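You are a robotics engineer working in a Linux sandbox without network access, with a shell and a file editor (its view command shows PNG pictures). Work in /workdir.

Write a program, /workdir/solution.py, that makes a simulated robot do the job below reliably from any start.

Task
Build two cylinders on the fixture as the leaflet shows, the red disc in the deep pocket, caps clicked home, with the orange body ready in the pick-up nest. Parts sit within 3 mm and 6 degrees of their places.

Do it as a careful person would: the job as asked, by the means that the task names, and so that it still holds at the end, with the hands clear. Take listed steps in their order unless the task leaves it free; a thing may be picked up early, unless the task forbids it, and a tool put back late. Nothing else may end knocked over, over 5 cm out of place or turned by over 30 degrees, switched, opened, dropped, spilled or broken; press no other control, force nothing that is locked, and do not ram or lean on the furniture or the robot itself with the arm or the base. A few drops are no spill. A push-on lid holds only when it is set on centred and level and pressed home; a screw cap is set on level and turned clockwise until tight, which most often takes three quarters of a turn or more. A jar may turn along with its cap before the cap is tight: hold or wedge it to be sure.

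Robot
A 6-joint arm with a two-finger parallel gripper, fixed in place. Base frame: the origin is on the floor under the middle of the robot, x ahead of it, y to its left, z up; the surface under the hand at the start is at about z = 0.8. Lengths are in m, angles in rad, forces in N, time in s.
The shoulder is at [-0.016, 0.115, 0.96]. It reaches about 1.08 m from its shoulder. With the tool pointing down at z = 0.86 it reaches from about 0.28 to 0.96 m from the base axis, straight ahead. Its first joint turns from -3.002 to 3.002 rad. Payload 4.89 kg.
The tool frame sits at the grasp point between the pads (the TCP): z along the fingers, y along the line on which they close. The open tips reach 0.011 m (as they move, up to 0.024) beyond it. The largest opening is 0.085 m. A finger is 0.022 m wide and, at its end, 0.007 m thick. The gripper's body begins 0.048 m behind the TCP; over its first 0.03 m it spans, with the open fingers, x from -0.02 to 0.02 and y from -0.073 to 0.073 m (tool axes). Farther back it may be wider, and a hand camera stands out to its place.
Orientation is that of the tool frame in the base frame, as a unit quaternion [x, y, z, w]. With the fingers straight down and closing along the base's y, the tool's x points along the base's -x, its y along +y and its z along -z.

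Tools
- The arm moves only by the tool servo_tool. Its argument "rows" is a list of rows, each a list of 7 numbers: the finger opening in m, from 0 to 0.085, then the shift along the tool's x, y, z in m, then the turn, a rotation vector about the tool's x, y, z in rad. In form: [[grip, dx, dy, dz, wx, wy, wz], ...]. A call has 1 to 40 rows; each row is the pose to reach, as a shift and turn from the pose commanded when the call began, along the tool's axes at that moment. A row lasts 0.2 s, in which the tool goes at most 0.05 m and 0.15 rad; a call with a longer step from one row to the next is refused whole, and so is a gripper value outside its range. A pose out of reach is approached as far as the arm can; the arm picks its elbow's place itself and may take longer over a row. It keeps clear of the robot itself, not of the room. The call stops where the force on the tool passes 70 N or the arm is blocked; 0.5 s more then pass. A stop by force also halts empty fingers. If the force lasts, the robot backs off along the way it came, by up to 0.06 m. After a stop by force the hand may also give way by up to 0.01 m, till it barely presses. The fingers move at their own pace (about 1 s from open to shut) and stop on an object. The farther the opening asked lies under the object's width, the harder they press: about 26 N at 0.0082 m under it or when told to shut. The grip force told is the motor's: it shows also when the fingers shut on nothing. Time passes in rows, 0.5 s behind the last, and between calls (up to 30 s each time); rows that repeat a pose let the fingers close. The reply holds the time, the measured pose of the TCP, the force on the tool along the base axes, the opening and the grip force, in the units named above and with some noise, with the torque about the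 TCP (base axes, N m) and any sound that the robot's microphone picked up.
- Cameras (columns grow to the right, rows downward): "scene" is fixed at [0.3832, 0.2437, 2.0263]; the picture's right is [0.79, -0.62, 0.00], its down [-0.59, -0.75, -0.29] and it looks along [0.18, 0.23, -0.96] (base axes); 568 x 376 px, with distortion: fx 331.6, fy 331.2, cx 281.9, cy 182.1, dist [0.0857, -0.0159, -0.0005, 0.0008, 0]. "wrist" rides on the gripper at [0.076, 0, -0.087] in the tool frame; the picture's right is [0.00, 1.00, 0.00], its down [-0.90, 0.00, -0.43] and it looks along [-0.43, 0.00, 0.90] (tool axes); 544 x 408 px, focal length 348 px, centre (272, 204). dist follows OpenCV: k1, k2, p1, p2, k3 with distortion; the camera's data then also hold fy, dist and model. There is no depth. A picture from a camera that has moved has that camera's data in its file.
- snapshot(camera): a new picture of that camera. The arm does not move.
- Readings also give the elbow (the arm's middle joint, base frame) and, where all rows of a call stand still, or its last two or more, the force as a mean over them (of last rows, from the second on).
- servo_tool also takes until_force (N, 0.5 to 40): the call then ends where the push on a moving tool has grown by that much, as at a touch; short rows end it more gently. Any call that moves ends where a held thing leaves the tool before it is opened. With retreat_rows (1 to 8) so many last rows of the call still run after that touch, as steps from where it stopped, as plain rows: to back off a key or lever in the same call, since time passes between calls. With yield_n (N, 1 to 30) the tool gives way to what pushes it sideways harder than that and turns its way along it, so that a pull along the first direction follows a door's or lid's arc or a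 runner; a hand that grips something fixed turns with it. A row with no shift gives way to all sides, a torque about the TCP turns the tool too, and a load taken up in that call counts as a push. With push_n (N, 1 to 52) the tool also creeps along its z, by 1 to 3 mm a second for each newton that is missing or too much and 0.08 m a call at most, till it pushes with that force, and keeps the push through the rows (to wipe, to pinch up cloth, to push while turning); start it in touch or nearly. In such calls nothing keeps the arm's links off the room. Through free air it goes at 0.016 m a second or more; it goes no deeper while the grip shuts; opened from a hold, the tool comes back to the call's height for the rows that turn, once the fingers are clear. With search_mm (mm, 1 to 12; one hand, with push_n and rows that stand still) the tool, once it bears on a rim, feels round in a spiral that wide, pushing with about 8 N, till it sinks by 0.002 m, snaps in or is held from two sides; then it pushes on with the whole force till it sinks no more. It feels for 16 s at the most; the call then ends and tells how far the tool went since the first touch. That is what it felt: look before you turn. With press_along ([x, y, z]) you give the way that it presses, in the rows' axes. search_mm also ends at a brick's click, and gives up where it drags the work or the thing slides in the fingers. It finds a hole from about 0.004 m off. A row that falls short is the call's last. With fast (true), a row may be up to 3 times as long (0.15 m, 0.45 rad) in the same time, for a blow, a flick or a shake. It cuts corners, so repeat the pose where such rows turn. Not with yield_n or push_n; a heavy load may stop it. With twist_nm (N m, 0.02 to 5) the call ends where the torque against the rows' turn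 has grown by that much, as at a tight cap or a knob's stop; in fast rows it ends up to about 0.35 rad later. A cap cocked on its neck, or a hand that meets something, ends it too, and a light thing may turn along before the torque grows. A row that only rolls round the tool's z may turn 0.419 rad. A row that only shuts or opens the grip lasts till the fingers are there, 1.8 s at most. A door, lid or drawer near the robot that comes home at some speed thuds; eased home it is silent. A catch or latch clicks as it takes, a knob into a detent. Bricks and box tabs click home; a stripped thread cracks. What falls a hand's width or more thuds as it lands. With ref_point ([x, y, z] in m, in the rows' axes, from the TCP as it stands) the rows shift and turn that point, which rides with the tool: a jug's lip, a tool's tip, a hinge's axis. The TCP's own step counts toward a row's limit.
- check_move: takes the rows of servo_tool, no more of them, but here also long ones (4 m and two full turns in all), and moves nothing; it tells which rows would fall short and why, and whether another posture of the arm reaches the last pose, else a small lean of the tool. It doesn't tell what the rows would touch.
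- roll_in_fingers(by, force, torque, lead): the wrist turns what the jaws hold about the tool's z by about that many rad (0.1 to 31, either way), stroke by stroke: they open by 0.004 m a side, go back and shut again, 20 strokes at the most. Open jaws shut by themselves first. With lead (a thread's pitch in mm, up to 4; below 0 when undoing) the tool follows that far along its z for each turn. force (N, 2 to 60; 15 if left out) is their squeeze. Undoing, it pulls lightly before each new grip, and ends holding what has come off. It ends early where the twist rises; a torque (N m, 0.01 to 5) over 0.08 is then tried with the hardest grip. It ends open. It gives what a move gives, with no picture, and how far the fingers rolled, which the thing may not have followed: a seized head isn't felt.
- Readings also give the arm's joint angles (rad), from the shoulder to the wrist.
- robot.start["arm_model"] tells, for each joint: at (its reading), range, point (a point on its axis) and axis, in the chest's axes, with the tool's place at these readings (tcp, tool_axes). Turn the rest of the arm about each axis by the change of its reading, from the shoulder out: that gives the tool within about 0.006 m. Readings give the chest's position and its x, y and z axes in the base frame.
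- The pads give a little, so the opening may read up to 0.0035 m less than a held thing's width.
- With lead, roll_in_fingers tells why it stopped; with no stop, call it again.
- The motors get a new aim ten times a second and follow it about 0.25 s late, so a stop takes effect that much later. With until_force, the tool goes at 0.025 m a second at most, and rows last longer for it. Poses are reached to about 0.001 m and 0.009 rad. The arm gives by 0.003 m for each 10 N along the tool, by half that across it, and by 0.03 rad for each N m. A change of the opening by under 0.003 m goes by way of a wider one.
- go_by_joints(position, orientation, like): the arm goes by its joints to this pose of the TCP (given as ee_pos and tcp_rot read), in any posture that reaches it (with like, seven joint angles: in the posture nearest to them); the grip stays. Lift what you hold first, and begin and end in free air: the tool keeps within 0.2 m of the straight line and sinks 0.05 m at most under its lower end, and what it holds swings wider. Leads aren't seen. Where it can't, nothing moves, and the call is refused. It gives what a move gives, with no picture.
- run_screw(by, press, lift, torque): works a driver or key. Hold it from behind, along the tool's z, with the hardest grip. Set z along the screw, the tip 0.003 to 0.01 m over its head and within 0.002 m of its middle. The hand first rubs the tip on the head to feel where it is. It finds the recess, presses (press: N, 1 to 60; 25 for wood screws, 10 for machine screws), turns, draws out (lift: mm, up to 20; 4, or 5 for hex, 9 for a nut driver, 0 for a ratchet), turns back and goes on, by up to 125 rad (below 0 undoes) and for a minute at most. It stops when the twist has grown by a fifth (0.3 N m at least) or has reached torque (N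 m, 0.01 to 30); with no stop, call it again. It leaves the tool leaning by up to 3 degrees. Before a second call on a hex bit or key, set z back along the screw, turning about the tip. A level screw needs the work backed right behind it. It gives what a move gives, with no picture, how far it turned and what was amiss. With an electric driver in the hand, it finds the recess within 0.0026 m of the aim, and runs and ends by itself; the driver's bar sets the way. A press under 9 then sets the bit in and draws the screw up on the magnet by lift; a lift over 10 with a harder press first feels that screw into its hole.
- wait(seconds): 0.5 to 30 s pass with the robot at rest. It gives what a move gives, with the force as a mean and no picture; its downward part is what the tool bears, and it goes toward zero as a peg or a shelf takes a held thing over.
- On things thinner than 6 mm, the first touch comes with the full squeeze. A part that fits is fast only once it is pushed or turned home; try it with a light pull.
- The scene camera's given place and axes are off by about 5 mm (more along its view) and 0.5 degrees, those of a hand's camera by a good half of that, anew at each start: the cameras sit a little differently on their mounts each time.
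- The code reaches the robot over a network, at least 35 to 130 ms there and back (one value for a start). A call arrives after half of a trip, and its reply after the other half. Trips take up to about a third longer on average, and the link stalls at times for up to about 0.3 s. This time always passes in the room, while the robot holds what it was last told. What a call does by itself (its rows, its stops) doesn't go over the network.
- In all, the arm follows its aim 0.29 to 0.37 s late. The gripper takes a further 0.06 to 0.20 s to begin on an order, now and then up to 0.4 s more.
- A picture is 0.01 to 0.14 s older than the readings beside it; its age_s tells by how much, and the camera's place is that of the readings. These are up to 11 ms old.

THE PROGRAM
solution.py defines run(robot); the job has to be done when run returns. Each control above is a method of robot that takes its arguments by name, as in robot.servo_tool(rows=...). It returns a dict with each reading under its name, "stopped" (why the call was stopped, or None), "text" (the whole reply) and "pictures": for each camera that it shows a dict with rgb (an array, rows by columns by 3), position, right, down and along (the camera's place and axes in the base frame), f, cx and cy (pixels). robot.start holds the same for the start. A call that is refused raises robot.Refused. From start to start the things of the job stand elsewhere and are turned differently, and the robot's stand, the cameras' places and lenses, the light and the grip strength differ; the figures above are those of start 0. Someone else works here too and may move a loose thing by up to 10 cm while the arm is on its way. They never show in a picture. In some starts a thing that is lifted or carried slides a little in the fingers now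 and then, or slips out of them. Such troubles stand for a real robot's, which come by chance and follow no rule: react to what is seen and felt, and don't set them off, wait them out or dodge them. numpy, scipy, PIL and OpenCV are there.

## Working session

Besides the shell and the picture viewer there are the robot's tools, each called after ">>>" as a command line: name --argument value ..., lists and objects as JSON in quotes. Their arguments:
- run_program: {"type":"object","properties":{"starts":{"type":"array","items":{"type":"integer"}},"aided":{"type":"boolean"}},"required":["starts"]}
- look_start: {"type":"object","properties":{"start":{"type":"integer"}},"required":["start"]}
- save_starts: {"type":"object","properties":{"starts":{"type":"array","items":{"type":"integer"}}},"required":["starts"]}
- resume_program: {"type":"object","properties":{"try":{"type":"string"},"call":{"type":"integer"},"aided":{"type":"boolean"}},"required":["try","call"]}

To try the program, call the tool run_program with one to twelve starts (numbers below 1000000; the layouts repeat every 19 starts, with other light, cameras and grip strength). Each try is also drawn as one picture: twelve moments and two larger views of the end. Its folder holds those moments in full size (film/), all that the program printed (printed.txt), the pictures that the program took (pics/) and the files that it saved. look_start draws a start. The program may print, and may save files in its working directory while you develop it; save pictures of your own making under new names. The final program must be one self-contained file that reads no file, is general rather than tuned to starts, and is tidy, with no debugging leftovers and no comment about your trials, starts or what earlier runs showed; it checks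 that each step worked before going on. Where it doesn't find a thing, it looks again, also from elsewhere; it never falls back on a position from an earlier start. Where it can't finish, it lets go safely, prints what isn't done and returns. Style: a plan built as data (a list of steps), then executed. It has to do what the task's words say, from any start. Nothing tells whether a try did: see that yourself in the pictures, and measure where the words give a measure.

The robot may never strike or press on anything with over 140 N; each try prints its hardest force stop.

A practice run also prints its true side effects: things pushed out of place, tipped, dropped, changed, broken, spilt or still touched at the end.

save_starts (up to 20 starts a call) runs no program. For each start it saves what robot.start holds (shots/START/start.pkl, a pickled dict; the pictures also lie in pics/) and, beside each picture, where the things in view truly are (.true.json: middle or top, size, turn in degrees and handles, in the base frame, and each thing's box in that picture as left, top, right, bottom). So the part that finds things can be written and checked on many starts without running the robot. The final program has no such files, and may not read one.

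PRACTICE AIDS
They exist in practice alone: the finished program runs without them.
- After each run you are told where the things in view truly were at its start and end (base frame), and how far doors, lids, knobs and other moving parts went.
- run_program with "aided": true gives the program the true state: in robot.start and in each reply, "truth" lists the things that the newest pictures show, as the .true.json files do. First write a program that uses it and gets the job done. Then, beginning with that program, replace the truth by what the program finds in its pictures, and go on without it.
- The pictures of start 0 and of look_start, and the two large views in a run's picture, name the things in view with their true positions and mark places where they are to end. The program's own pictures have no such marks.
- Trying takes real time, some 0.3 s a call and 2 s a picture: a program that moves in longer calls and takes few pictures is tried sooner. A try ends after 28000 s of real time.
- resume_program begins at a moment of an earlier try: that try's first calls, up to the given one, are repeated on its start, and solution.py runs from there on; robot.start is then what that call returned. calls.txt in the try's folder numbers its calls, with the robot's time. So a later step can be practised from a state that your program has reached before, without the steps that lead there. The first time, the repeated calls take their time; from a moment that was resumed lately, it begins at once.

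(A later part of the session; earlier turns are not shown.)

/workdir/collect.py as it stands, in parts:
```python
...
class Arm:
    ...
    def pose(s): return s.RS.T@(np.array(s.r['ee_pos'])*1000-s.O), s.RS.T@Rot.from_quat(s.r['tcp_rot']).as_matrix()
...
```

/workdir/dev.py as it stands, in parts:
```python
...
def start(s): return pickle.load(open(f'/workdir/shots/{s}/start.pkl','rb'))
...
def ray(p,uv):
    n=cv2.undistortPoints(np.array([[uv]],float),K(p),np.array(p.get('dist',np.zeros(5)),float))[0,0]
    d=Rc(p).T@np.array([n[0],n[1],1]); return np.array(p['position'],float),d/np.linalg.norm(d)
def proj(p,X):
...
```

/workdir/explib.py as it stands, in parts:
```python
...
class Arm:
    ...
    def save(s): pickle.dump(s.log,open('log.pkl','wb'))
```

```bash
cd /workdir && for s in 1 3 7 12 14 16; do echo "=== $s"; grep -E "in hand|=====" runs/012_start$s/printed.txt | sed -E 's/ +in hand //; s/(lifted|above|entry) [0-9] //' | tr '\n' '|' | sed 's/=====/\n/g' | cut -c1-150; echo; grep MOVED runs/012_start$s/printed.txt | cut -c1-150 | head -4; done
```

```text
=== 1

 red disc part|[ 0.1 -0.1 27.5]|[ 0.  -0.  28.3] 0|[ 0.7 -0.2 28.1] 0|[ 0.7  0.1 28.4] 0|
 wide white piston|[ 0.6  0.4 24.5]|[-0.  -0.1 24.4] 1|[ 0.2  0.1 23.7] 1|[ 0.2  0.1 23.9] 1|
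 copper spring|[ 0.1  0.3 25.5]|[-0.4  0.2 25.1] 1|[-0.2 -0.5 23. ] 1|[ 0.5  0.1 23.4] 1|
 yellow practice cap|[ 0.5 -0.5 20.5]|[ 0.4 -0.3 20.9] 1|[ 0.2 -0.5 21.2] 1|[ 0.2 -0.5 20.8] 1|
 green practice body|[-0.1 -0.3 15.4]|[-0.7 -0.3 16.4] 0|[-0.4  0.6 15.9] 0|[-0.2 -0.2 15.8] 0|
 narrow brass piston|[-0.1 -0.4 24.4]|[-0.6 -0.2 25.3] 1|[-0.9 -0.2 24.6] 1|[-0.2 -0.1 24.8] 1|
 copper spring|[-0.6 -0.4 26.1]|[-0.7 -0.3 26. ] 1|[-0.3 -0.2 26.1] 1|[-1.  -0.3 25.8] 1|
 yellow practice cap|[ 0.5 -0.2 20.6]|[-0.1  0.1 21. ] 2|[ 0.4 -0.1 21.3] 2|[ 0.4  0.6 21.2] 2|
 orange practice body|[-0.1  0.4 20.2]|[-0.6 -0.3 20.9] 0|[-0.2  0.1 20.5] 0|[-0.5  0.2 20.9] 0|

=== 3

 red disc part|[ 0.1 -0.2 26. ]|[ 0.3  0.5 26.6] 0|[ 0.   0.3 26. ] 0|[ 0.8  0.1 26.1] 0|
 wide white piston|[-0.1  0.8 24.4]|[-0.1 -0.  24.6] 2|[-0.1  0.6 24.7] 2|[ 0.   0.8 24.9] 1|
 copper spring|[ 1.6 -0.7 50.9]|[  3.1   0.9 107.5] 0|[-247.5 -191.9  124.5] 0|[-247.3 -192.1   79.9] 0|
 yellow practice cap|[-0.1 -0.1 20.8]|[-0.4 -0.3 21.3] 2|[-0.3 -0.2 21.4] 2|[-0.  -0.  20.5] 2|
 green practice body|[-0.1  0.4 15.9]|[ 0.3 -0.1 16.1] 0|[ 0.1  0.4 16.7] 0|[-0.5  0.1 16.3] 0|
 narrow brass piston|[ 0.9 -0.6 25. ]|[ 0.6  0.4 25.3] 1|

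MOVED hover [-143.18912319    0.35355339  813.        ] [143.18912319  -0.35355339 813.        ] {'name': 'copper spring', 'centre': [0.797, 0.15, 0.8
=== 7

 red disc part|[  0.5 -11.5  35.7]|[  0.9 -12.9  35.2] 13|[  0.2 -13.2  35. ] 13|[  0.8 -13.4  35. ] 12|
 wide white piston|[-1.7  0.1 21.1]|[-1.6 -0.3 20.7] 1|[-2.2 -0.3 20.9] 1|[-2.1 -0.3 21.6] 1|
 copper spring|[-1.5 -0.3 26.1]|[-0.9 -0.2 26.3] 1|[-0.6  0.3 25.5] 1|[-1.6  0.1 25.4] 1|
 yellow practice cap|[ 0.1  0.5 21.2]|[ 0.5  0.2 21. ] 1|[ 0.7  0.2 21.4] 1|[ 0.8  0.7 21.5] 1|
 green practice body|[  0.1 -15.1  33.3]|[  0.5 -15.2  32.7] 0|[  0.1 -15.6  32.7] 1|[  0.4 -15.2  32.9] 0|
 narrow brass piston|[-0.4  0.7 18.7]|[-0.2  0.7 19.4] 1|[-0.6  0.1 19. ] 1|[-0.7 -0.  19. ] 0|
 copper spring|[-3.5 -2.2 31.8]|[ -6.9   1.1 100. ] 90|[-266.9 -226.   116.3] 90|[-280.1 -210.9   84.5] 90|
 yellow practice cap|[-0.4 -0.  23.5]|[-0.3 -0.3 23.7] 2|[-0.5  0.3 23.2] 2|[-0.3  0.3 23.9] 2|
 orange practice body|[  0.1   9.6 110.8]|[  0.6   4.  166.1] 0|[-292.6   89.4  186.4] 0|[-420.2  202.7  143.3] 0|

MOVED late [106.77312396   2.12132034 816.        ] [112.42997821   2.12132034 816.        ] {'name': 'narrow brass piston', 'centre': [0.77, 0.25, 0.
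MOVED late [142.8355698   0.        813.       ] [207.18228689 -36.06244584 808.        ] {'name': 'copper spring', 'centre': [0.81, 0.156, 0.808], 's
MOVED [200.81832586   0.         819.        ] [203.64675298   9.89949494 819.        ] {'name': 'orange practice body', 'centre': [0.84, 0.191, 0.819
MOVED late [203.64675298   9.89949494 819.        ] [206.47518011  14.14213562 825.        ] {'name': 'orange practice body', 'centre': [0.845, 0.192,
=== 12

 red disc part|[-0.   0.1 26.3]|[-0.4  0.3 26.9] 0|[-0.3 -0.1 27.1] 0|[-0.2  0.3 27. ] 0|
 wide white piston|[ 0.   0.3 25.4]|[-0.2  0.3 25.8] 0|[-0.4  0.1 25.9] 0|[ 0.2  0.3 25.4] 0|
 copper spring|[ 1.1 -0.9 50.5]|

MOVED hover [-142.8355698   -0.         813.       ] [142.8355698   0.        813.       ] {'name': 'copper spring', 'centre': [0.754, 0.121, 0.813], 
=== 14

 red disc part|[-0.5 -0.3 25.3]|[-0.   0.6 25.3] 0|[ 0.2 -0.1 25.4] 0|[ 0.2 -0.1 25.1] 0|
 wide white piston|[ 0.1  0.  25.1]|[-0.   0.4 25.6] 2|[ 0.5 -0.1 25.3] 1|[ 0.5  0.2 24.8] 1|
 copper spring|[-0.1 -0.1 25.6]|[-0.1 -0.2 24.3] 1|[-0.6  0.3 25. ] 1|[-0.5  0.3 24.3] 1|
 yellow practice cap|[-0.  -0.1 22. ]|[ 0.3  0.1 22.6] 1|[ 0.6  0.1 22.5] 1|[ 0.2  0.1 22.3] 1|
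 green practice body|[-0.3 -0.  16.7]|[-0.3 -0.2 17.2] 0|[-0.3 -0.2 17.1] 0|[ 0.4  0.1 17.6] 0|
 narrow brass piston|[-0.2  0.5 25.6]|[ 0.3  0.2 26.2] 2|[-0.4  0.1 26.2] 0|[-0.2 -0.2 26.4] 0|
 copper spring|[-0.2  0.2 27. ]|[-0.4 -0.2 27.5] 0|[-0.  -0.1 26.6] 0|[ 0.1 -0.2 27. ] 0|
 yellow practice cap|[-0.3 -0.2 22.3]|[-0.2  0.2 22.3] 2|

=== 16

 red disc part|[ 0.1 -0.1 26. ]|[ 0.1  0.1 26.6] 0|[ 0.4  0.1 26.9] 0|[-0.2  0.3 26.8] 0|
 wide white piston|[ 0.4  0.7 24.8]|[ 1.   0.2 24.8] 2|[-0.   0.2 24.8] 2|[ 0.7  0.  25.2] 2|
 copper spring|[-0.3  0.7 50.7]|[ -0.6   0.5 107.3] 0|[-234.2 -191.   124.3] 0|[-235.3 -191.5   78.4] 0|
 yellow practice cap|[ 0.2  0.3 20.1]|[ 0.3  0.3 20.6] 2|[-0.  -0.4 20.5] 2|[ 0.   0.4 20.4] 2|
 green practice body|[-0.   0.2 15.7]|[ 0.7 -0.  16.1] 0|[ 0.5 -0.4 16.1] 0|[ 1.  -0.2 16.1] 0|
 narrow brass piston|[ 0.   0.2 24.9]|[ 0.   0.2 25.5] 0|[-0.3 -0.6 24.6] 0|[-0.4 -0.1 25.6] 0|
 copper spring|[-0.6  1.3 55.5]|[ -1.7  -5.5 111.9] 0|[-188.  -197.7  127.9] 0|[-188.1 -197.9   97.3] 0|
 yellow practice cap|[-0.7  0.  20.5]|[-1.3  0.1 20.9] 2|[-0.6 -0.2 20.8] 2|[-0.4 -0.6 20.9] 2|
 orange practice body|[-0.4 -0.3 21.1]|[-0.1 -0.7 23.3] 0|[-1.   0.3 23. ] 1|[-0.6 -0.1 22.9] 1|

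MOVED hover [-142.8355698     0.70710678  813.        ] [142.8355698   -0.70710678 813.        ] {'name': 'copper spring', 'centre': [0.679, 0.195, 0.
```

```bash
cd /workdir && head -24 runs/012_start7/printed.txt | cut -c1-190; python3 - <<'E'
import pickle,numpy as np
np.set_printoptions(suppress=True,precision=3)
L=pickle.load(open('runs/012_start7/log.pkl','rb'))['log']
for l in L[:14]: print(l['tag'],l['r']['stopped'],l['r']['joint angles'],l['pose'][1][:,2],l['pose'][1][:,0])
E
```

```text
1 go [   0   20 1060] 90 t 3.9 p [   4.    20.4 1060.5] F [0.61, -0.11, 0.06] w 0.0852 0.0  
[('red disc', [-50.0, 192.0, 839.0]), ('wide whi', [-93.0, 0.0, 816.0]), ('copper s', [-143.0, 0.0, 813.0]), ('green pr', [-201.0, 0.0, 819.0]), ('narrow b', [107.0, 2.0, 816.0]), ('copper s
3 go [  0  50 915] 90 t 6.4 p [  1.6  47.  915.4] F [-0.09, 0.27, -0.37] w 0.0852 0.2  
5 go [-45 -10 915] 180 t 10.5 p [-45.3 -10.  914.9] F [0.06, 0.06, 0.02] w 0.0852 0.1  
7 go [  0  10 930] 135 t 13.4 p [  0.4   9.3 930.9] F [-0.04, 0.38, 0.06] w 0.0852 0.1  
9 go [ 10   0 930] 45 t 17.7 p [  8.4  -0.1 931. ] F [0.34, 0.18, -0.05] w 0.0852 0.0  
11 go [  0 -20 930] 0 t 20.8 p [ -0.2 -19.9 929.8] F [-0.11, 0.21, -0.05] w 0.0852 0.0  
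13 go [ 60   0 990] 0 t 23.1 p [ 61.7   0.7 988.5] F [-0.17, -0.31, -0.02] w 0.0852 0.0  
15 go [-75.2 221.9 940. ] 90 t 26.8 p [-69.7 208.3 942.6] F [-0.3, 0.3, 0.1] w 0.0852 0.2  
17 go [-40.2 191.9 940. ] 0 t 30.9 p [-36.3 175.9 942.4] F [0.05, -0.07, -0.23] w 0.0852 0.2  
19 go [-75.2 161.9 940. ] -90 t 35.0 p [-73.1 147.6 941.8] F [0.19, -0.08, -0.34] w 0.0852 0.0  
21 go [-196.4  183.6  940. ] -45 t 37.9 p [-191.9  179.7  943.3] F [-0.17, 0.18, 0.19] w 0.0852 0.0  
23 go [-231.4  198.6  940. ] 0 t 40.8 p [-225.7  198.   943.5] F [-0.13, 0.17, -0.22] w 0.0852 0.1  
===== red disc part
25 go [ -5.2 141.6 930. ] 0 t 43.7 p [ -7.1 122.2 932.6] F [-0.01, -0.36, -0.09] w 0.0504 0.0  
29 go [-50.2 191.6 866.3] 0 t 47.9 p [-45.6 176.7 872.8] F [-1.21, 0.89, 5.48] w 0.0504 0.0 stopped in row 5: the force on the tool changed by as much a 
32 trim [15.43, 6.37, 3.95, 2.11] tilt 0.36 t 51.9 p [-48.6 190.1 872.8] F [-0.32, -0.51, -0.23] w 0.0504 0.0  
34 grip 0 t 54.6 p [-49.4 194.4 882. ] F [4.52, 5.19, 9.23] w 0.0097 43.2  
    in hand [  0.5 -11.5  35.7]
36 go [-50.2 191.6 919.9] 0 t 56.9 p [-47.5 183.7 919.3] F [-0.19, 0.07, -0.28] w 0.0082 43.9  
    in hand lifted 0 [  0.9 -12.9  35.2] 13
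38 carried t 59.0 p [-96.2 188.3 935.1] F [-0.25, 0.24, -0.16] w 0.0082 44.3  
    in hand above 0 [  0.2 -13.2  35. ] 13
40 go [-97.4 191.9 886.9] 0 t 62.5 p [-94.  188.2 887.4] F [0.14, 0.38, -0.29] w 0.0082 43.8  
overview None [0.298, 0.56, 0.0, 1.054, 1.614, 1.567, -0.485] [-0.004  0.002 -1.   ] [-0.004 -1.    -0.002]
cal None [0.318, 0.696, 0.0, 1.21, 1.904, 1.567, -0.464] [-0.004  0.002 -1.   ] [-0.004 -1.    -0.002]
cal None [0.342, 0.541, 0.0, 1.471, 2.014, 1.566, -2.016] [-0.003  0.003 -1.   ] [ 1.     0.001 -0.003]
cal None [0.176, 0.689, 0.0, 1.169, 1.6, 1.216, -1.438] [-0.422  0.001 -0.907] [ 0.638 -0.71  -0.298]
cal None [0.387, 0.564, 0.0, 1.471, 2.18, 1.892, 0.363] [ 0.343  0.003 -0.94 ] [-0.664 -0.707 -0.244]
cal None [0.192, 0.417, 0.0, 1.799, 2.588, 1.335, 1.023] [ 0.004  0.424 -0.906] [-1.    -0.    -0.004]
cal None [0.216, 0.59, 0.0, 1.192, 1.778, 1.571, 1.002] [-0.003 -0.003 -1.   ] [-1.     0.     0.003]
fix None [0.475, 1.265, 0.0, 0.056, 1.326, 1.573, -0.227] [ 0.004  0.005 -1.   ] [-0.081 -0.997 -0.005]
fix None [0.428, 1.049, 0.0, 0.49, 1.539, 1.571, 1.295] [ 0.003 -0.001 -1.   ] [-0.997  0.082 -0.003]
fix None [0.457, 0.908, 0.0, 0.761, 1.669, 1.573, 2.899] [ 0.002 -0.001 -1.   ] [ 0.087  0.996 -0.001]
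nest None [0.602, 0.984, 0.0, 0.613, 1.597, 1.567, 2.258] [-0.004  0.002 -1.   ] [-0.644  0.765  0.004]
nest None [0.646, 1.07, 0.0, 0.445, 1.517, 1.569, 1.517] [-0.003  0.001 -1.   ] [-0.996  0.085  0.003]
side 0 None [0.37, 0.874, 0.0, 0.845, 1.719, 1.567, 1.239] [-0.003  0.001 -1.   ] [-0.996  0.085  0.003]
hover 0 None [0.436, 1.049, 0.0, 0.628, 1.677, 1.567, 1.307] [-0.003  0.001 -1.   ] [-0.996  0.085  0.003]
```

```bash
cd /workdir && cat > lg.py <<'E'
import pickle, numpy as np, cv2, glob
from PIL import Image, ImageDraw
def load(d):
    D=pickle.load(open(f'/workdir/runs/{d}/log.pkl','rb'))
    for p in [l['pic'] for l in D['log']]+list(D.get('start',{}).values()): p['rgb']=cv2.imdecode(p['png'],1)
    return D
def sheet(items,out,cols=4,scale=1.,crop=None):
    ims=[]
    for rgb,t in items:
        a=Image.fromarray(rgb)
        if crop: a=a.crop(crop)
        a=a.resize((int(a.width*scale),int(a.height*scale)),Image.LANCZOS); ImageDraw.Draw(a).text((3,3),str(t),fill=(255,0,255)); ims.append(a)
    w=max(a.width for a in ims);h=max(a.height for a in ims)
    M=Image.new('RGB',(w*cols,h*((len(ims)+cols-1)//cols)))
    for k,a in enumerate(ims): M.paste(a,(w*(k%cols),h*(k//cols)))
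    M.save(out)
E
python3 - <<'E'
from lg import *
it=[]
for s in (1,3,7,12,14,16):
    L=load(f'012_start{s}')['log']
    g=lambda t,i=0:[l for l in L if l['tag']==t][i]['pic']['rgb']
    it+=[(g('overview'),s),(g('fix',1),s),(g('nest',0),s),(g('side 1'),s)]
sheet(it,'tmp/a.png',4,.72)
it=[]
for s in (3,14):
    L=load(f'012_start{s}')['log']
    it+=[(l['pic']['rgb'],s) for l in L if l['tag']=='lost' and l['cam']=='wrist']
sheet(it,'tmp/b.png',2,1.3)
E
```

```text
(no output)
```

View /workdir/tmp/a.png

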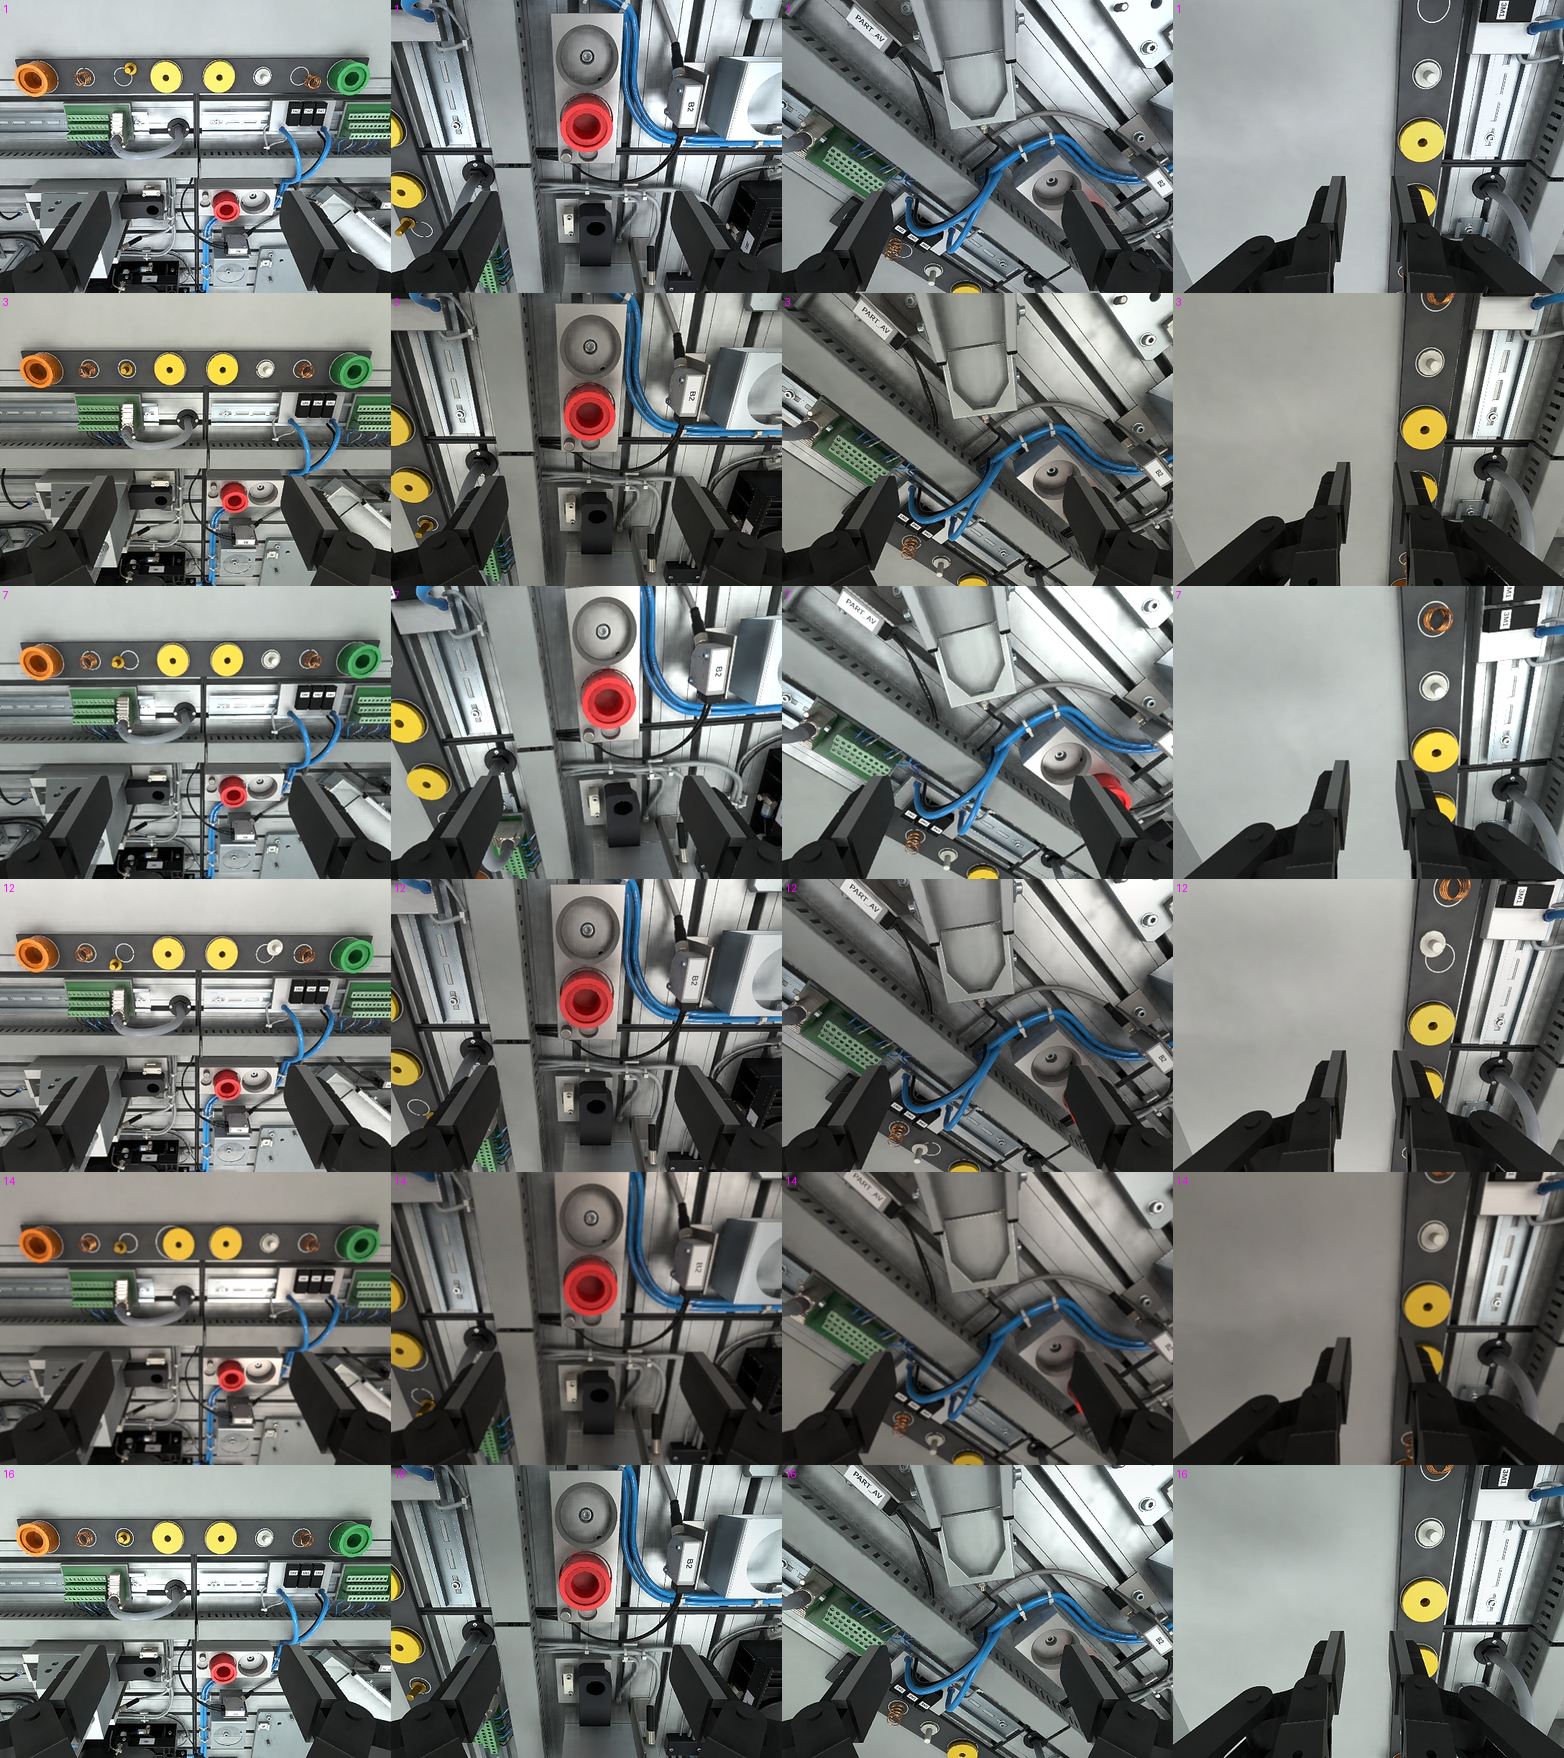

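View /workdir/tmp/b.png

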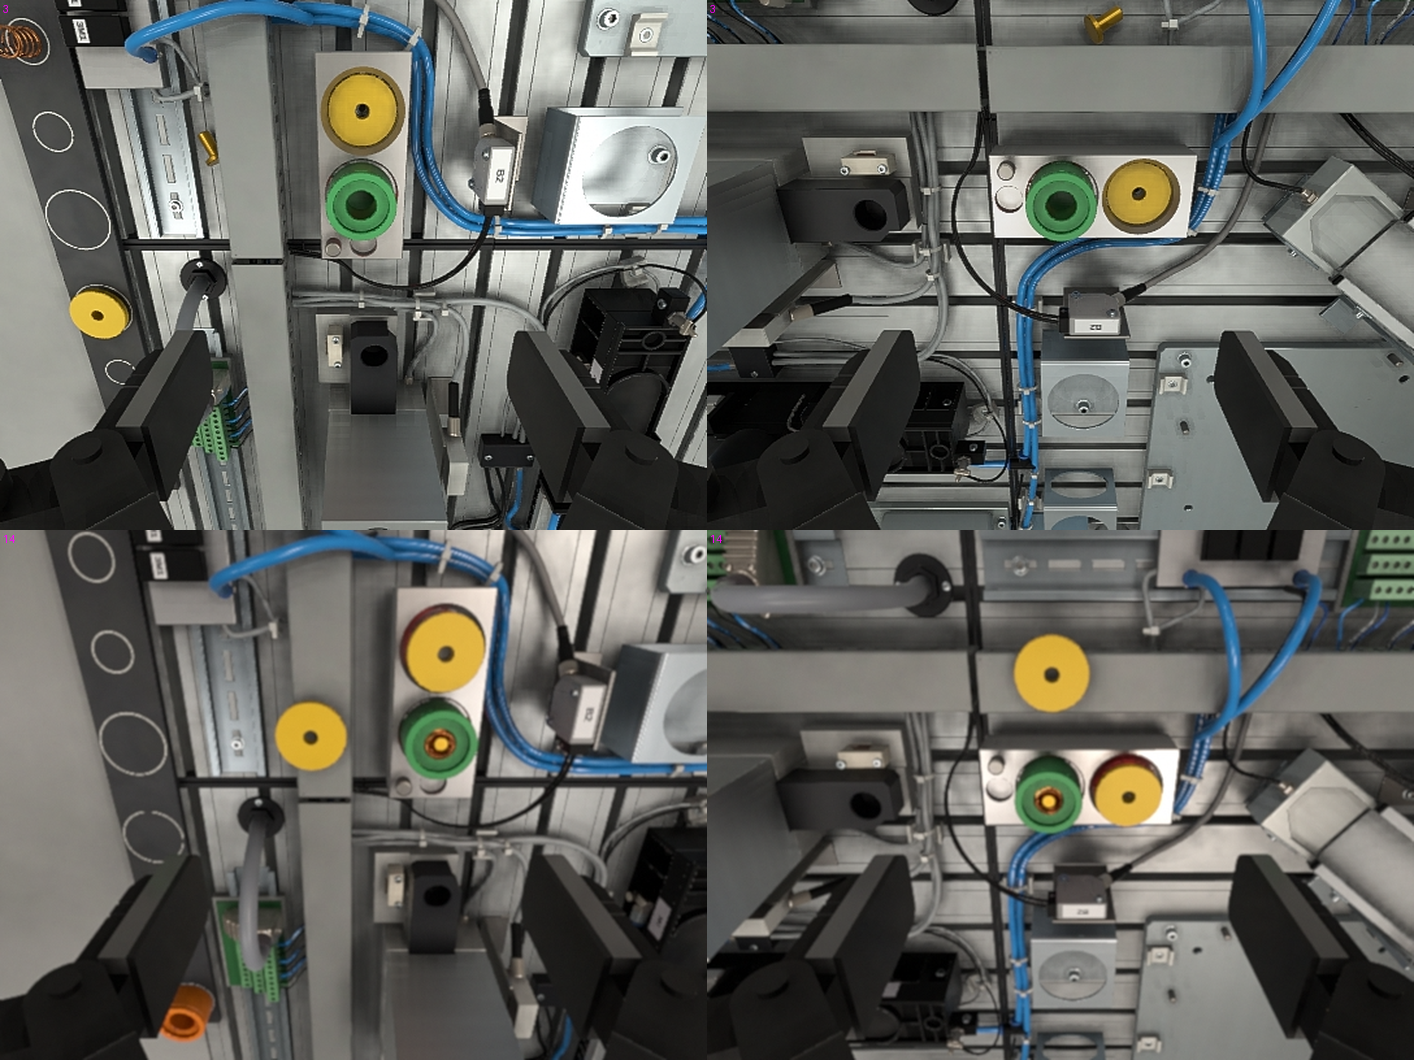

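```bash
mkdir -p /workdir/src && cd /workdir && cat > src/a_data.py <<'E'
"""Builds two practice cylinders on the fixture and puts the orange body in the pick-up nest.

Lengths are in mm and angles in degrees. Unless said otherwise, places are given in the station's
frame: x along the parts rail from the green body to the orange one, y from the rail toward the
fixture, z up from the table. That frame is found anew from the pictures at every start.
"""

from dataclasses import dataclass, field, replace
from functools import cached_property
from itertools import combinations, product

import cv2
import numpy as np
from scipy.optimize import least_squares
from scipy.spatial.transform import Rotation

UP = np.array([0.0, 0.0, 1.0])


# ---------------------------------------------------------------- the parts and the station

@dataclass(frozen=True)
class Kind:
    """A sort of part: its shape from the foot up, its colour and how it is held."""

    name: str
    stack: tuple    # the cylinders that it is made of: radius, bottom, top
    rings: tuple    # further circles seen from above: radius, height
    hue: tuple      # middle and half width; empty for white
    tint: tuple     # weights of red, green and blue that make it stand out
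    width: float    # its diameter where it is gripped
    pinch: float    # height of the fingertips above its foot

    @property
    def height(self):
        return self.stack[-1][2]

    @property
    def radius(self):
        return max(cylinder[0] for cylinder in self.stack)


BODY = ((20, 0, 25),)
RED = Kind("red disc", BODY, ((16, 25), (10.5, 21)), (-1, 11), (1, -1, 0), 40, 17)
GREEN = Kind("green body", BODY, ((16, 25), (8.5, 21)), (133, 24), (-1, 1, 0), 40, 8)
ORANGE = Kind("orange body", BODY, ((16, 25), (10.5, 21)), (24, 11), (1, 0, -1), 40, 11)
WHITE = Kind("wide white piston", ((10, 0, 3), (4, 3, 19)), (), (), (0.3, 0.4, 0.3), 8, 10.5)
BRASS = Kind("narrow brass piston", ((8, 0, 3), (4, 3, 19)), (), (42, 12), (1, 0, -1), 8, 10.5)
SPRING = Kind("copper spring", ((8, 0, 22),), (), (22, 13), (1, 0, -1), 16, 9.5)
CAP = Kind("yellow cap", ((15.7, 0, 4), (20, 4, 9)), ((4.1, 9),), (49, 11), (0, 1, -1), 40, 4.5)

E
cat > src/b_see.py <<'E'

# ---------------------------------------------------------------- geometry

def turn(axis, degrees):
    """The rotation matrix for a turn about an axis."""
    return Rotation.from_rotvec(np.radians(degrees) * unit(axis)).as_matrix()


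def unit(vectors):
    vectors = np.asarray(vectors, float)
    return vectors / np.maximum(np.linalg.norm(vectors, axis=-1, keepdims=True), 1e-9)


def across(axis):
    """Two unit vectors at right angles to the axis and to each other."""
    first = unit(np.cross(axis, UP if abs(axis[2]) < 0.9 else (1, 0, 0)))
    return first, np.cross(axis, first)


def apart(a, b):
    """The level distance between two places."""
    return float(np.hypot(a[0] - b[0], a[1] - b[1]))


def grid(reach, step, *directions):
    """All shifts up to the reach, in such steps, along the given directions."""
    ticks = np.arange(-round(reach / step), round(reach / step) + 1) * step
    return np.array(list(product(ticks, repeat=len(directions)))) @ np.array(directions, float)


def fingertip(opening):
    """How far the fingertips reach beyond the TCP at this opening."""
    return np.sqrt(54.6 ** 2 - (opening / 2 - 7) ** 2) - 30.5


@dataclass(frozen=True)
class Pose:
    place: np.ndarray
    axes: np.ndarray

    def outward(self, points):
        """Points given in this pose's own axes, in the frame that the pose is given in."""
        return np.asarray(points, float) @ self.axes.T + self.place

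    def inward(self, points):
        return (np.asarray(points, float) - self.place) @ self.axes

    def seen_from(self, frame):
        return Pose(frame.inward(self.place), frame.axes.T @ self.axes)

    def carrying(self, pose):
        return Pose(self.outward(pose.place), self.axes @ pose.axes)

    def shifted(self, shift):
        return Pose(self.place + shift, self.axes)


@dataclass(frozen=True)
class Part:
    """A part as it was seen: the middle of its foot, its axis and how well it fitted (0 to 1)."""

    kind: Kind
    foot: np.ndarray
    axis: np.ndarray = field(default_factory=UP.copy)
    fit: float = 0.0

    def at(self, height):
        return self.foot + height * self.axis

    @property
    def middle(self):
        return self.at(self.kind.height / 2)

    @property
    def tilt(self):
        return float(np.degrees(np.arccos(np.clip(self.axis[2], -1, 1))))


# ---------------------------------------------------------------- seeing

class View:
    """A picture, freed of distortion and colour cast, with the pose of its camera."""

    def __init__(self, picture, frame, mount=np.zeros(6), tool=None, opening=None):
        left, _, right = np.linalg.svd(np.array([picture[k] for k in ("right", "down", "along")]).T)
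        self.told = Pose(1000 * np.array(picture["position"]), left @ right)
        self.focal = np.array([picture["f"], picture.get("fy", picture["f"])])
        self.centre = np.array([picture["cx"], picture["cy"]])
        self.tool, self.opening, self.maps = tool, opening, {}
        self.set_camera(frame, mount)
        rgb = np.ascontiguousarray(picture["rgb"][..., :3])
        if np.any(picture.get("dist", 0)):
            lens = np.array([[self.focal[0], 0, self.centre[0]], [0, self.focal[1], self.centre[1]], [0, 0, 1]])
            rgb = cv2.undistort(rgb, lens, np.array(picture["dist"], float))
        rgb = rgb.astype(np.float32)
        sample = rgb[::4, ::4].reshape(-1, 3)
        sample = sample[(sample.min(1) > 50) & (sample.max(1) < 240)]
        cast = np.median(sample / sample.mean(1, keepdims=True), 0) if len(sample) else np.ones(3)
        self.rgb = cv2.GaussianBlur((rgb / cast).astype(np.float32), (0, 0), 0.6)

    def set_camera(self, frame, mount):
        """Places the camera in a frame, corrected by a shift and a turn along its own axes."""
        self.frame = frame
        self.camera = self.told.carrying(Pose(mount[:3], Rotation.from_rotvec(mount[3:]).as_matrix())).seen_from(frame)

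    def pixels(self, points):
        local = self.camera.inward(points)
        return local[..., :2] / np.maximum(local[..., 2:], 1) * self.focal + self.centre

    def ray(self, pixel):
        return unit(self.camera.axes @ np.append((pixel - self.centre) / self.focal, 1))

    def on_level(self, pixel, z):
        ray = self.ray(pixel)
        return self.camera.place + ray * (z - self.camera.place[2]) / min(ray[2], -1e-3)

    @cached_property
    def free(self):
        """1 where the picture isn't covered by the fingers."""
        free = np.ones(self.rgb.shape[:2], np.uint8)
        if self.tool is not None:
            half, tip = self.opening / 2, fingertip(self.opening)
            finger = [(12, half - 0.5, tip + 1), (12, half + 9.5, tip + 1), (12, half - 0.5, tip - 38),
                      (15, half + 24, tip - 38), (21, half + 2, tip - 62), (21, half + 70, tip - 62)]
            for side in (1, -1):
                corners = [(front * x, side * y, z) for x, y, z in finger for front in (1, -1)]
                hull = cv2.convexHull(self.pixels(self.frame.inward(self.tool.outward(corners))).astype(np.int32))
                cv2.fillConvexPoly(free, hull, 0)
        return cv2.erode(free, np.ones((5, 5)), borderValue=0).astype(np.float32)

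    def tinted(self, tint):
        if tint not in self.maps:
            self.maps[tint] = self.rgb @ np.array(tint, np.float32)
        return self.maps[tint]

    def coloured(self, kind):
        """How well each pixel has the colour of this kind of part, from 0 to 1."""
        if kind.hue not in self.maps:
            hue, saturation, value = cv2.split(cv2.cvtColor(self.rgb, cv2.COLOR_RGB2HSV))
            off = np.abs((hue - kind.hue[0] + 180) % 360 - 180)
            self.maps[kind.hue] = (np.clip((kind.hue[1] - off) / 4 + 0.5, 0, 1) * np.clip((saturation - 0.2) / 0.15, 0, 1)
                                   * np.clip((saturation * value - 8) / 10, 0, 1))
        return self.maps[kind.hue]

    def blobs(self, kind, z):
        """Patches of the kind's colour, as places at the height z, with their diameters."""
        mask = cv2.morphologyEx((self.coloured(kind) > 0.5).astype(np.uint8), cv2.MORPH_CLOSE, np.ones((3, 3)))
        _, _, stats, middles = cv2.connectedComponentsWithStats(mask)
        found = []
        for area, middle in zip(stats[1:, 4], middles[1:]):
            if area >= 6:
                place = self.on_level(middle, z)
                found.append((place, 2 * np.sqrt(area / np.pi) * self.camera.inward(place)[2] / self.focal[0]))
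        return found

    def steps(self, image, points, normals, reach):
        """The image's fall across edges through these points, and where that could be seen."""
        pixels = self.pixels(points).astype(np.float32)
        shift = (reach * normals).astype(np.float32)
        return sample(image, pixels - shift) - sample(image, pixels + shift), sample(self.free, pixels)

    def normals(self, points, tangents):
        along = unit(self.pixels(points + 0.1 * tangents) - self.pixels(points))
        return np.stack([along[:, 1], -along[:, 0]], 1)


def sample(image, pixels):
    return cv2.remap(image, pixels, None, cv2.INTER_LINEAR, borderMode=cv2.BORDER_REPLICATE)


def circle(middle, radius, axis=UP, spacing=1.5):
    """Points round a circle, with the outward direction at each."""
    angles = np.linspace(0, 2 * np.pi, max(20, int(2 * np.pi * radius / spacing)), endpoint=False)
    first, second = across(axis)
    outward = np.outer(np.cos(angles), first) + np.outer(np.sin(angles), second)
    return middle + radius * outward, outward


def meets_cylinder(eye, points, part, cylinder, beyond):
    """Whether the sight lines to the points pass through a cylinder of the part, before or beyond them."""
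    radius, bottom, top = cylinder
    depths = np.arange(0.7, 45, 0.7) * (1 if beyond else -1)
    local = points[:, None] + unit(points - eye)[:, None] * depths[:, None] - part.foot
    height = local @ part.axis
    inside = (height > bottom) & (height < top) & ((local ** 2).sum(2) - height ** 2 < radius ** 2)
    return inside.any(1)


def part_edges(view, part, lowest=-np.inf):
    """The edges of a part seen in a view: points, outward normals in the picture, and which are outline."""
    eye, axis, stack = view.camera.place, part.axis, part.kind.stack
    rise = (eye - part.foot) @ axis
    aside = eye - part.at(rise)
    pieces = []
    for cylinder in stack:
        radius, bottom, top = cylinder
        own = []
        for height, face_seen in ((top, rise > top), (bottom, rise < bottom)):
            points, outward = circle(part.at(height), radius, axis)
            wall_seen = outward @ aside > radius
            seen = wall_seen | face_seen
            own.append((points[seen], np.cross(axis, outward[seen]), outward[seen], (wall_seen != face_seen)[seen]))
        distance = np.linalg.norm(aside)
        if distance > radius:
            spacing = 1.5 * np.linalg.norm(eye - part.foot) / distance
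            heights = np.arange(bottom + spacing / 2, top, spacing)
            for side in (1, -1):
                outward = turn(axis, side * np.degrees(np.arccos(radius / distance))) @ unit(aside)
                ones = np.ones((len(heights), 1))
                own.append((part.foot + np.outer(heights, axis) + radius * outward, ones * axis, ones * outward, ones[:, 0] > 0))
        points, tangents, outward, outline = (np.concatenate(column) for column in zip(*own))
        seen = np.ones(len(points), bool)
        for other in stack:
            if other is not cylinder:
                seen &= ~meets_cylinder(eye, points, part, other, False)
                outline &= ~meets_cylinder(eye, points, part, other, True)
        pieces.append((points[seen], tangents[seen], outward[seen], outline[seen]))
    if rise > part.kind.height:
        for radius, height in part.kind.rings:
            points, outward = circle(part.at(height), radius, axis)
            pieces.append((points, np.cross(axis, outward), outward, np.zeros(len(points), bool)))
    points, tangents, outward, outline = (np.concatenate(column) for column in zip(*pieces))
    normals = view.normals(points, tangents)
    normals *= np.sign(((view.pixels(points + outward) - view.pixels(points)) * normals).sum(1, keepdims=True))
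    keep = points[:, 2] > lowest
    return points[keep], normals[keep], outline[keep]


def seen_mean(values, seen):
    """The mean over the edge points in sight; it fades where under half of them are."""
    return (values * seen).sum(-1) / np.maximum(seen.sum(-1), 0.5 * max(seen.shape[-1], 1))


def outline_score(view, kind, points, normals, outline):
    """How well the outline parts the kind's colour from its surroundings, for each set of points."""
    if not kind.hue:
        return edge_score(view, kind, points, normals, outline, 1.3)
    fall, seen = view.steps(view.coloured(kind), points[:, outline], normals[outline], 2.2)
    return seen_mean(fall, seen)


def edge_score(view, kind, points, normals, outline, reach=0.8):
    """How sharply the kind's tint changes across its edges, for each set of points."""
    fall, seen = view.steps(view.tinted(kind.tint), points, normals, reach)
    if kind.hue:
        value = np.where(outline, fall, 0.7 * np.abs(fall))
        return seen_mean(value / np.sqrt(np.abs(value) + 10), seen)
    along = view.steps(view.tinted(kind.tint), points, normals[:, ::-1] * (1, -1), reach)[0]
    value = np.where(outline & (fall < 0), 0.6, 1) * (np.abs(fall) - np.abs(along))
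    return seen_mean(value / (np.abs(value) + 8), seen)


def best_shift(views, part, shifts, score, lowest=-np.inf):
    total = 0
    for view in views:
        points, normals, outline = part_edges(view, part, lowest)
        total = total + score(view, part.kind, points + shifts[:, None], normals, outline)
    best = int(np.argmax(total))
    return replace(part, foot=part.foot + shifts[best], fit=float(total[best]) / len(views))


def scan(views, guess, reach, lowest=-np.inf):
    """The best fits for an upright part at the guess's height, one for each tile within the reach."""
    tile = min(reach, 15)
    shifts = grid(tile, 1, (1, 0, 0), (0, 1, 0))
    return sorted((best_shift(views, replace(guess, foot=guess.foot + middle), shifts, outline_score, lowest)
                   for middle in grid(max(reach - tile, 0) + 0.9 * tile, 2 * tile, (1, 0, 0), (0, 1, 0))),
                  key=lambda part: -part.fit)


def refine(views, part, directions=np.eye(3)[:2], lowest=-np.inf, steps=(0.6, 0.3, 0.1)):
    """Shifts a part along the directions until its edges lie on those in the pictures."""
    for step in steps:
        part = best_shift(views, part, grid(3 * step, step, *directions), edge_score, lowest)
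    return best_shift(views, part, np.zeros((1, 3)), outline_score, lowest)
E
cat > t1.py <<'E'
import sys,time
exec(open('src/a_data.py').read()+open('src/b_see.py').read())
from lg import *
np.set_printoptions(suppress=True,precision=2,linewidth=200)
KN={'red disc part':RED,'green practice body':GREEN,'orange practice body':ORANGE,'wide white piston':WHITE,'narrow brass piston':BRASS,'copper spring':SPRING,'yellow practice cap':CAP}
def views(d):
    D=load(d); fr=Pose(np.array(D['O'])+[0,0,800],turn(UP,-45)); out=[]
    for l in D['log']:
        if l['cam']!='wrist': continue
        tool=Pose(np.array(l['r']['ee_pos'])*1000,Rotation.from_quat(l['r']['tcp_rot']).as_matrix())
        v=View(l['pic'],fr,tool=tool,opening=l['r']['width']*1000); v.tag=l['tag']; v.raw=l['pic']['rgb']
        T=l['truth']; T=T['things'] if isinstance(T,dict) else T
        v.truth=[(KN[t['name']],fr.inward(np.array(t['centre'])*1000),t) for t in T if t['name'] in KN]
        out.append(v)
    return fr,out
def foot_of(k,c,t):
    z=t['foot_top_z'][0]*1000-800
    return np.array([c[0],c[1],z])
def draw(v,parts,k=2,crop=None):
    im=cv2.resize(v.raw,None,fx=k,fy=k,interpolation=cv2.INTER_CUBIC)
    for p in parts:
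        P,N,o=part_edges(v,p)
        for q,oo in zip(v.pixels(P),o): cv2.circle(im,tuple(((q+.5)*k*16-8).astype(int)),12,(0,255,255) if oo else (255,0,255),-1,cv2.LINE_AA,4)
    if crop is not None:
        c=(v.pixels(crop[0])*k).astype(int); h=crop[1]*k
        im=cv2.copyMakeBorder(im,h,h,h,h,cv2.BORDER_CONSTANT)[max(c[1],0):c[1]+2*h,max(c[0],0):c[0]+2*h]
    return im
if __name__=='__main__':
    fr,V=views('012_start14'); it=[]
    for v in V:
        if v.tag in ('overview','side 1','shut 1','shut 0','shut 2','entry 3'):
            im=v.raw.copy(); im[cv2.morphologyEx(v.free,cv2.MORPH_GRADIENT,np.ones((2,2)))>0]=(255,0,255); it.append((im,v.tag))
    sheet(it,'tmp/a.png',3)
    it=[]
    for v in V:
        if v.tag.split()[0] in('side','hover') and int(v.tag[-1])<6:
            k=[RED,WHITE,SPRING,CAP,GREEN,BRASS][int(v.tag[-1])]
            c=min([(np.linalg.norm(v.pixels(c)-(300,170)),i,foot_of(kk,c,t)) for i,(kk,c,t) in enumerate(v.truth) if kk is k])[2]
            t0=time.time(); p=scan([v],Part(k,c),12)[0]; t1=time.time(); q=refine([v],p,np.array([[1,0,0],[0,1,0],-v.ray(v.pixels(p.middle))*3]))
            print(v.tag,k.name,p.foot-c,round(p.fit,2),q.foot-c,round(q.fit,2),round(t1-t0,2),round(time.time()-t1,2))
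            it.append((draw(v,[q],3,(q.middle,65)),v.tag))
    sheet(it,'tmp/b.png',4)
E
python3 t1.py
```

```text
side 0 red disc [-7.  2.  0.] 0.83 [-6.79  3.68 -4.27] 0.74 0.01 0.02
hover 0 red disc [-8.  2.  0.] 0.75 [-5.82  2.47 -3.71] 0.54 0.01 0.02
side 1 wide white piston [-7.  3.  0.] 0.74 [-6.15  4.57 -8.35] 0.77 0.01 0.01
hover 1 wide white piston [-7.  3.  0.] 0.75 [-4.98  3.08 -4.54] 0.78 0.01 0.01
side 2 copper spring [-7.  1.  0.] 0.99 [-5.92  4.02 -8.64] 0.98 0.01 0.01
hover 2 copper spring [-8.  2.  0.] 0.94 [-3.5   1.94 -8.01] 0.96 0.01 0.01
side 3 yellow cap [-7.  2.  0.] 0.9 [-6.33  2.66 -2.95] 0.8 0.01 0.01
hover 3 yellow cap [-8.  3.  0.] 0.96 [-6.22  2.87 -2.95] 0.81 0.01 0.01
side 4 green body [-6.  3.  0.] 0.94 [-6.33  2.6  -2.58] 0.93 0.01 0.01
hover 4 green body [-7.  2.  0.] 0.91 [-6.07  2.05 -2.64] 0.96 0.01 0.01
side 5 narrow brass piston [-7.  3.  0.] 0.89 [-5.79  4.4  -6.04] 0.87 0.01 0.01
hover 5 narrow brass piston [-7.  3.  0.] 1.0 [-4.29  2.91 -5.87] 0.99 0.01 0.01
```

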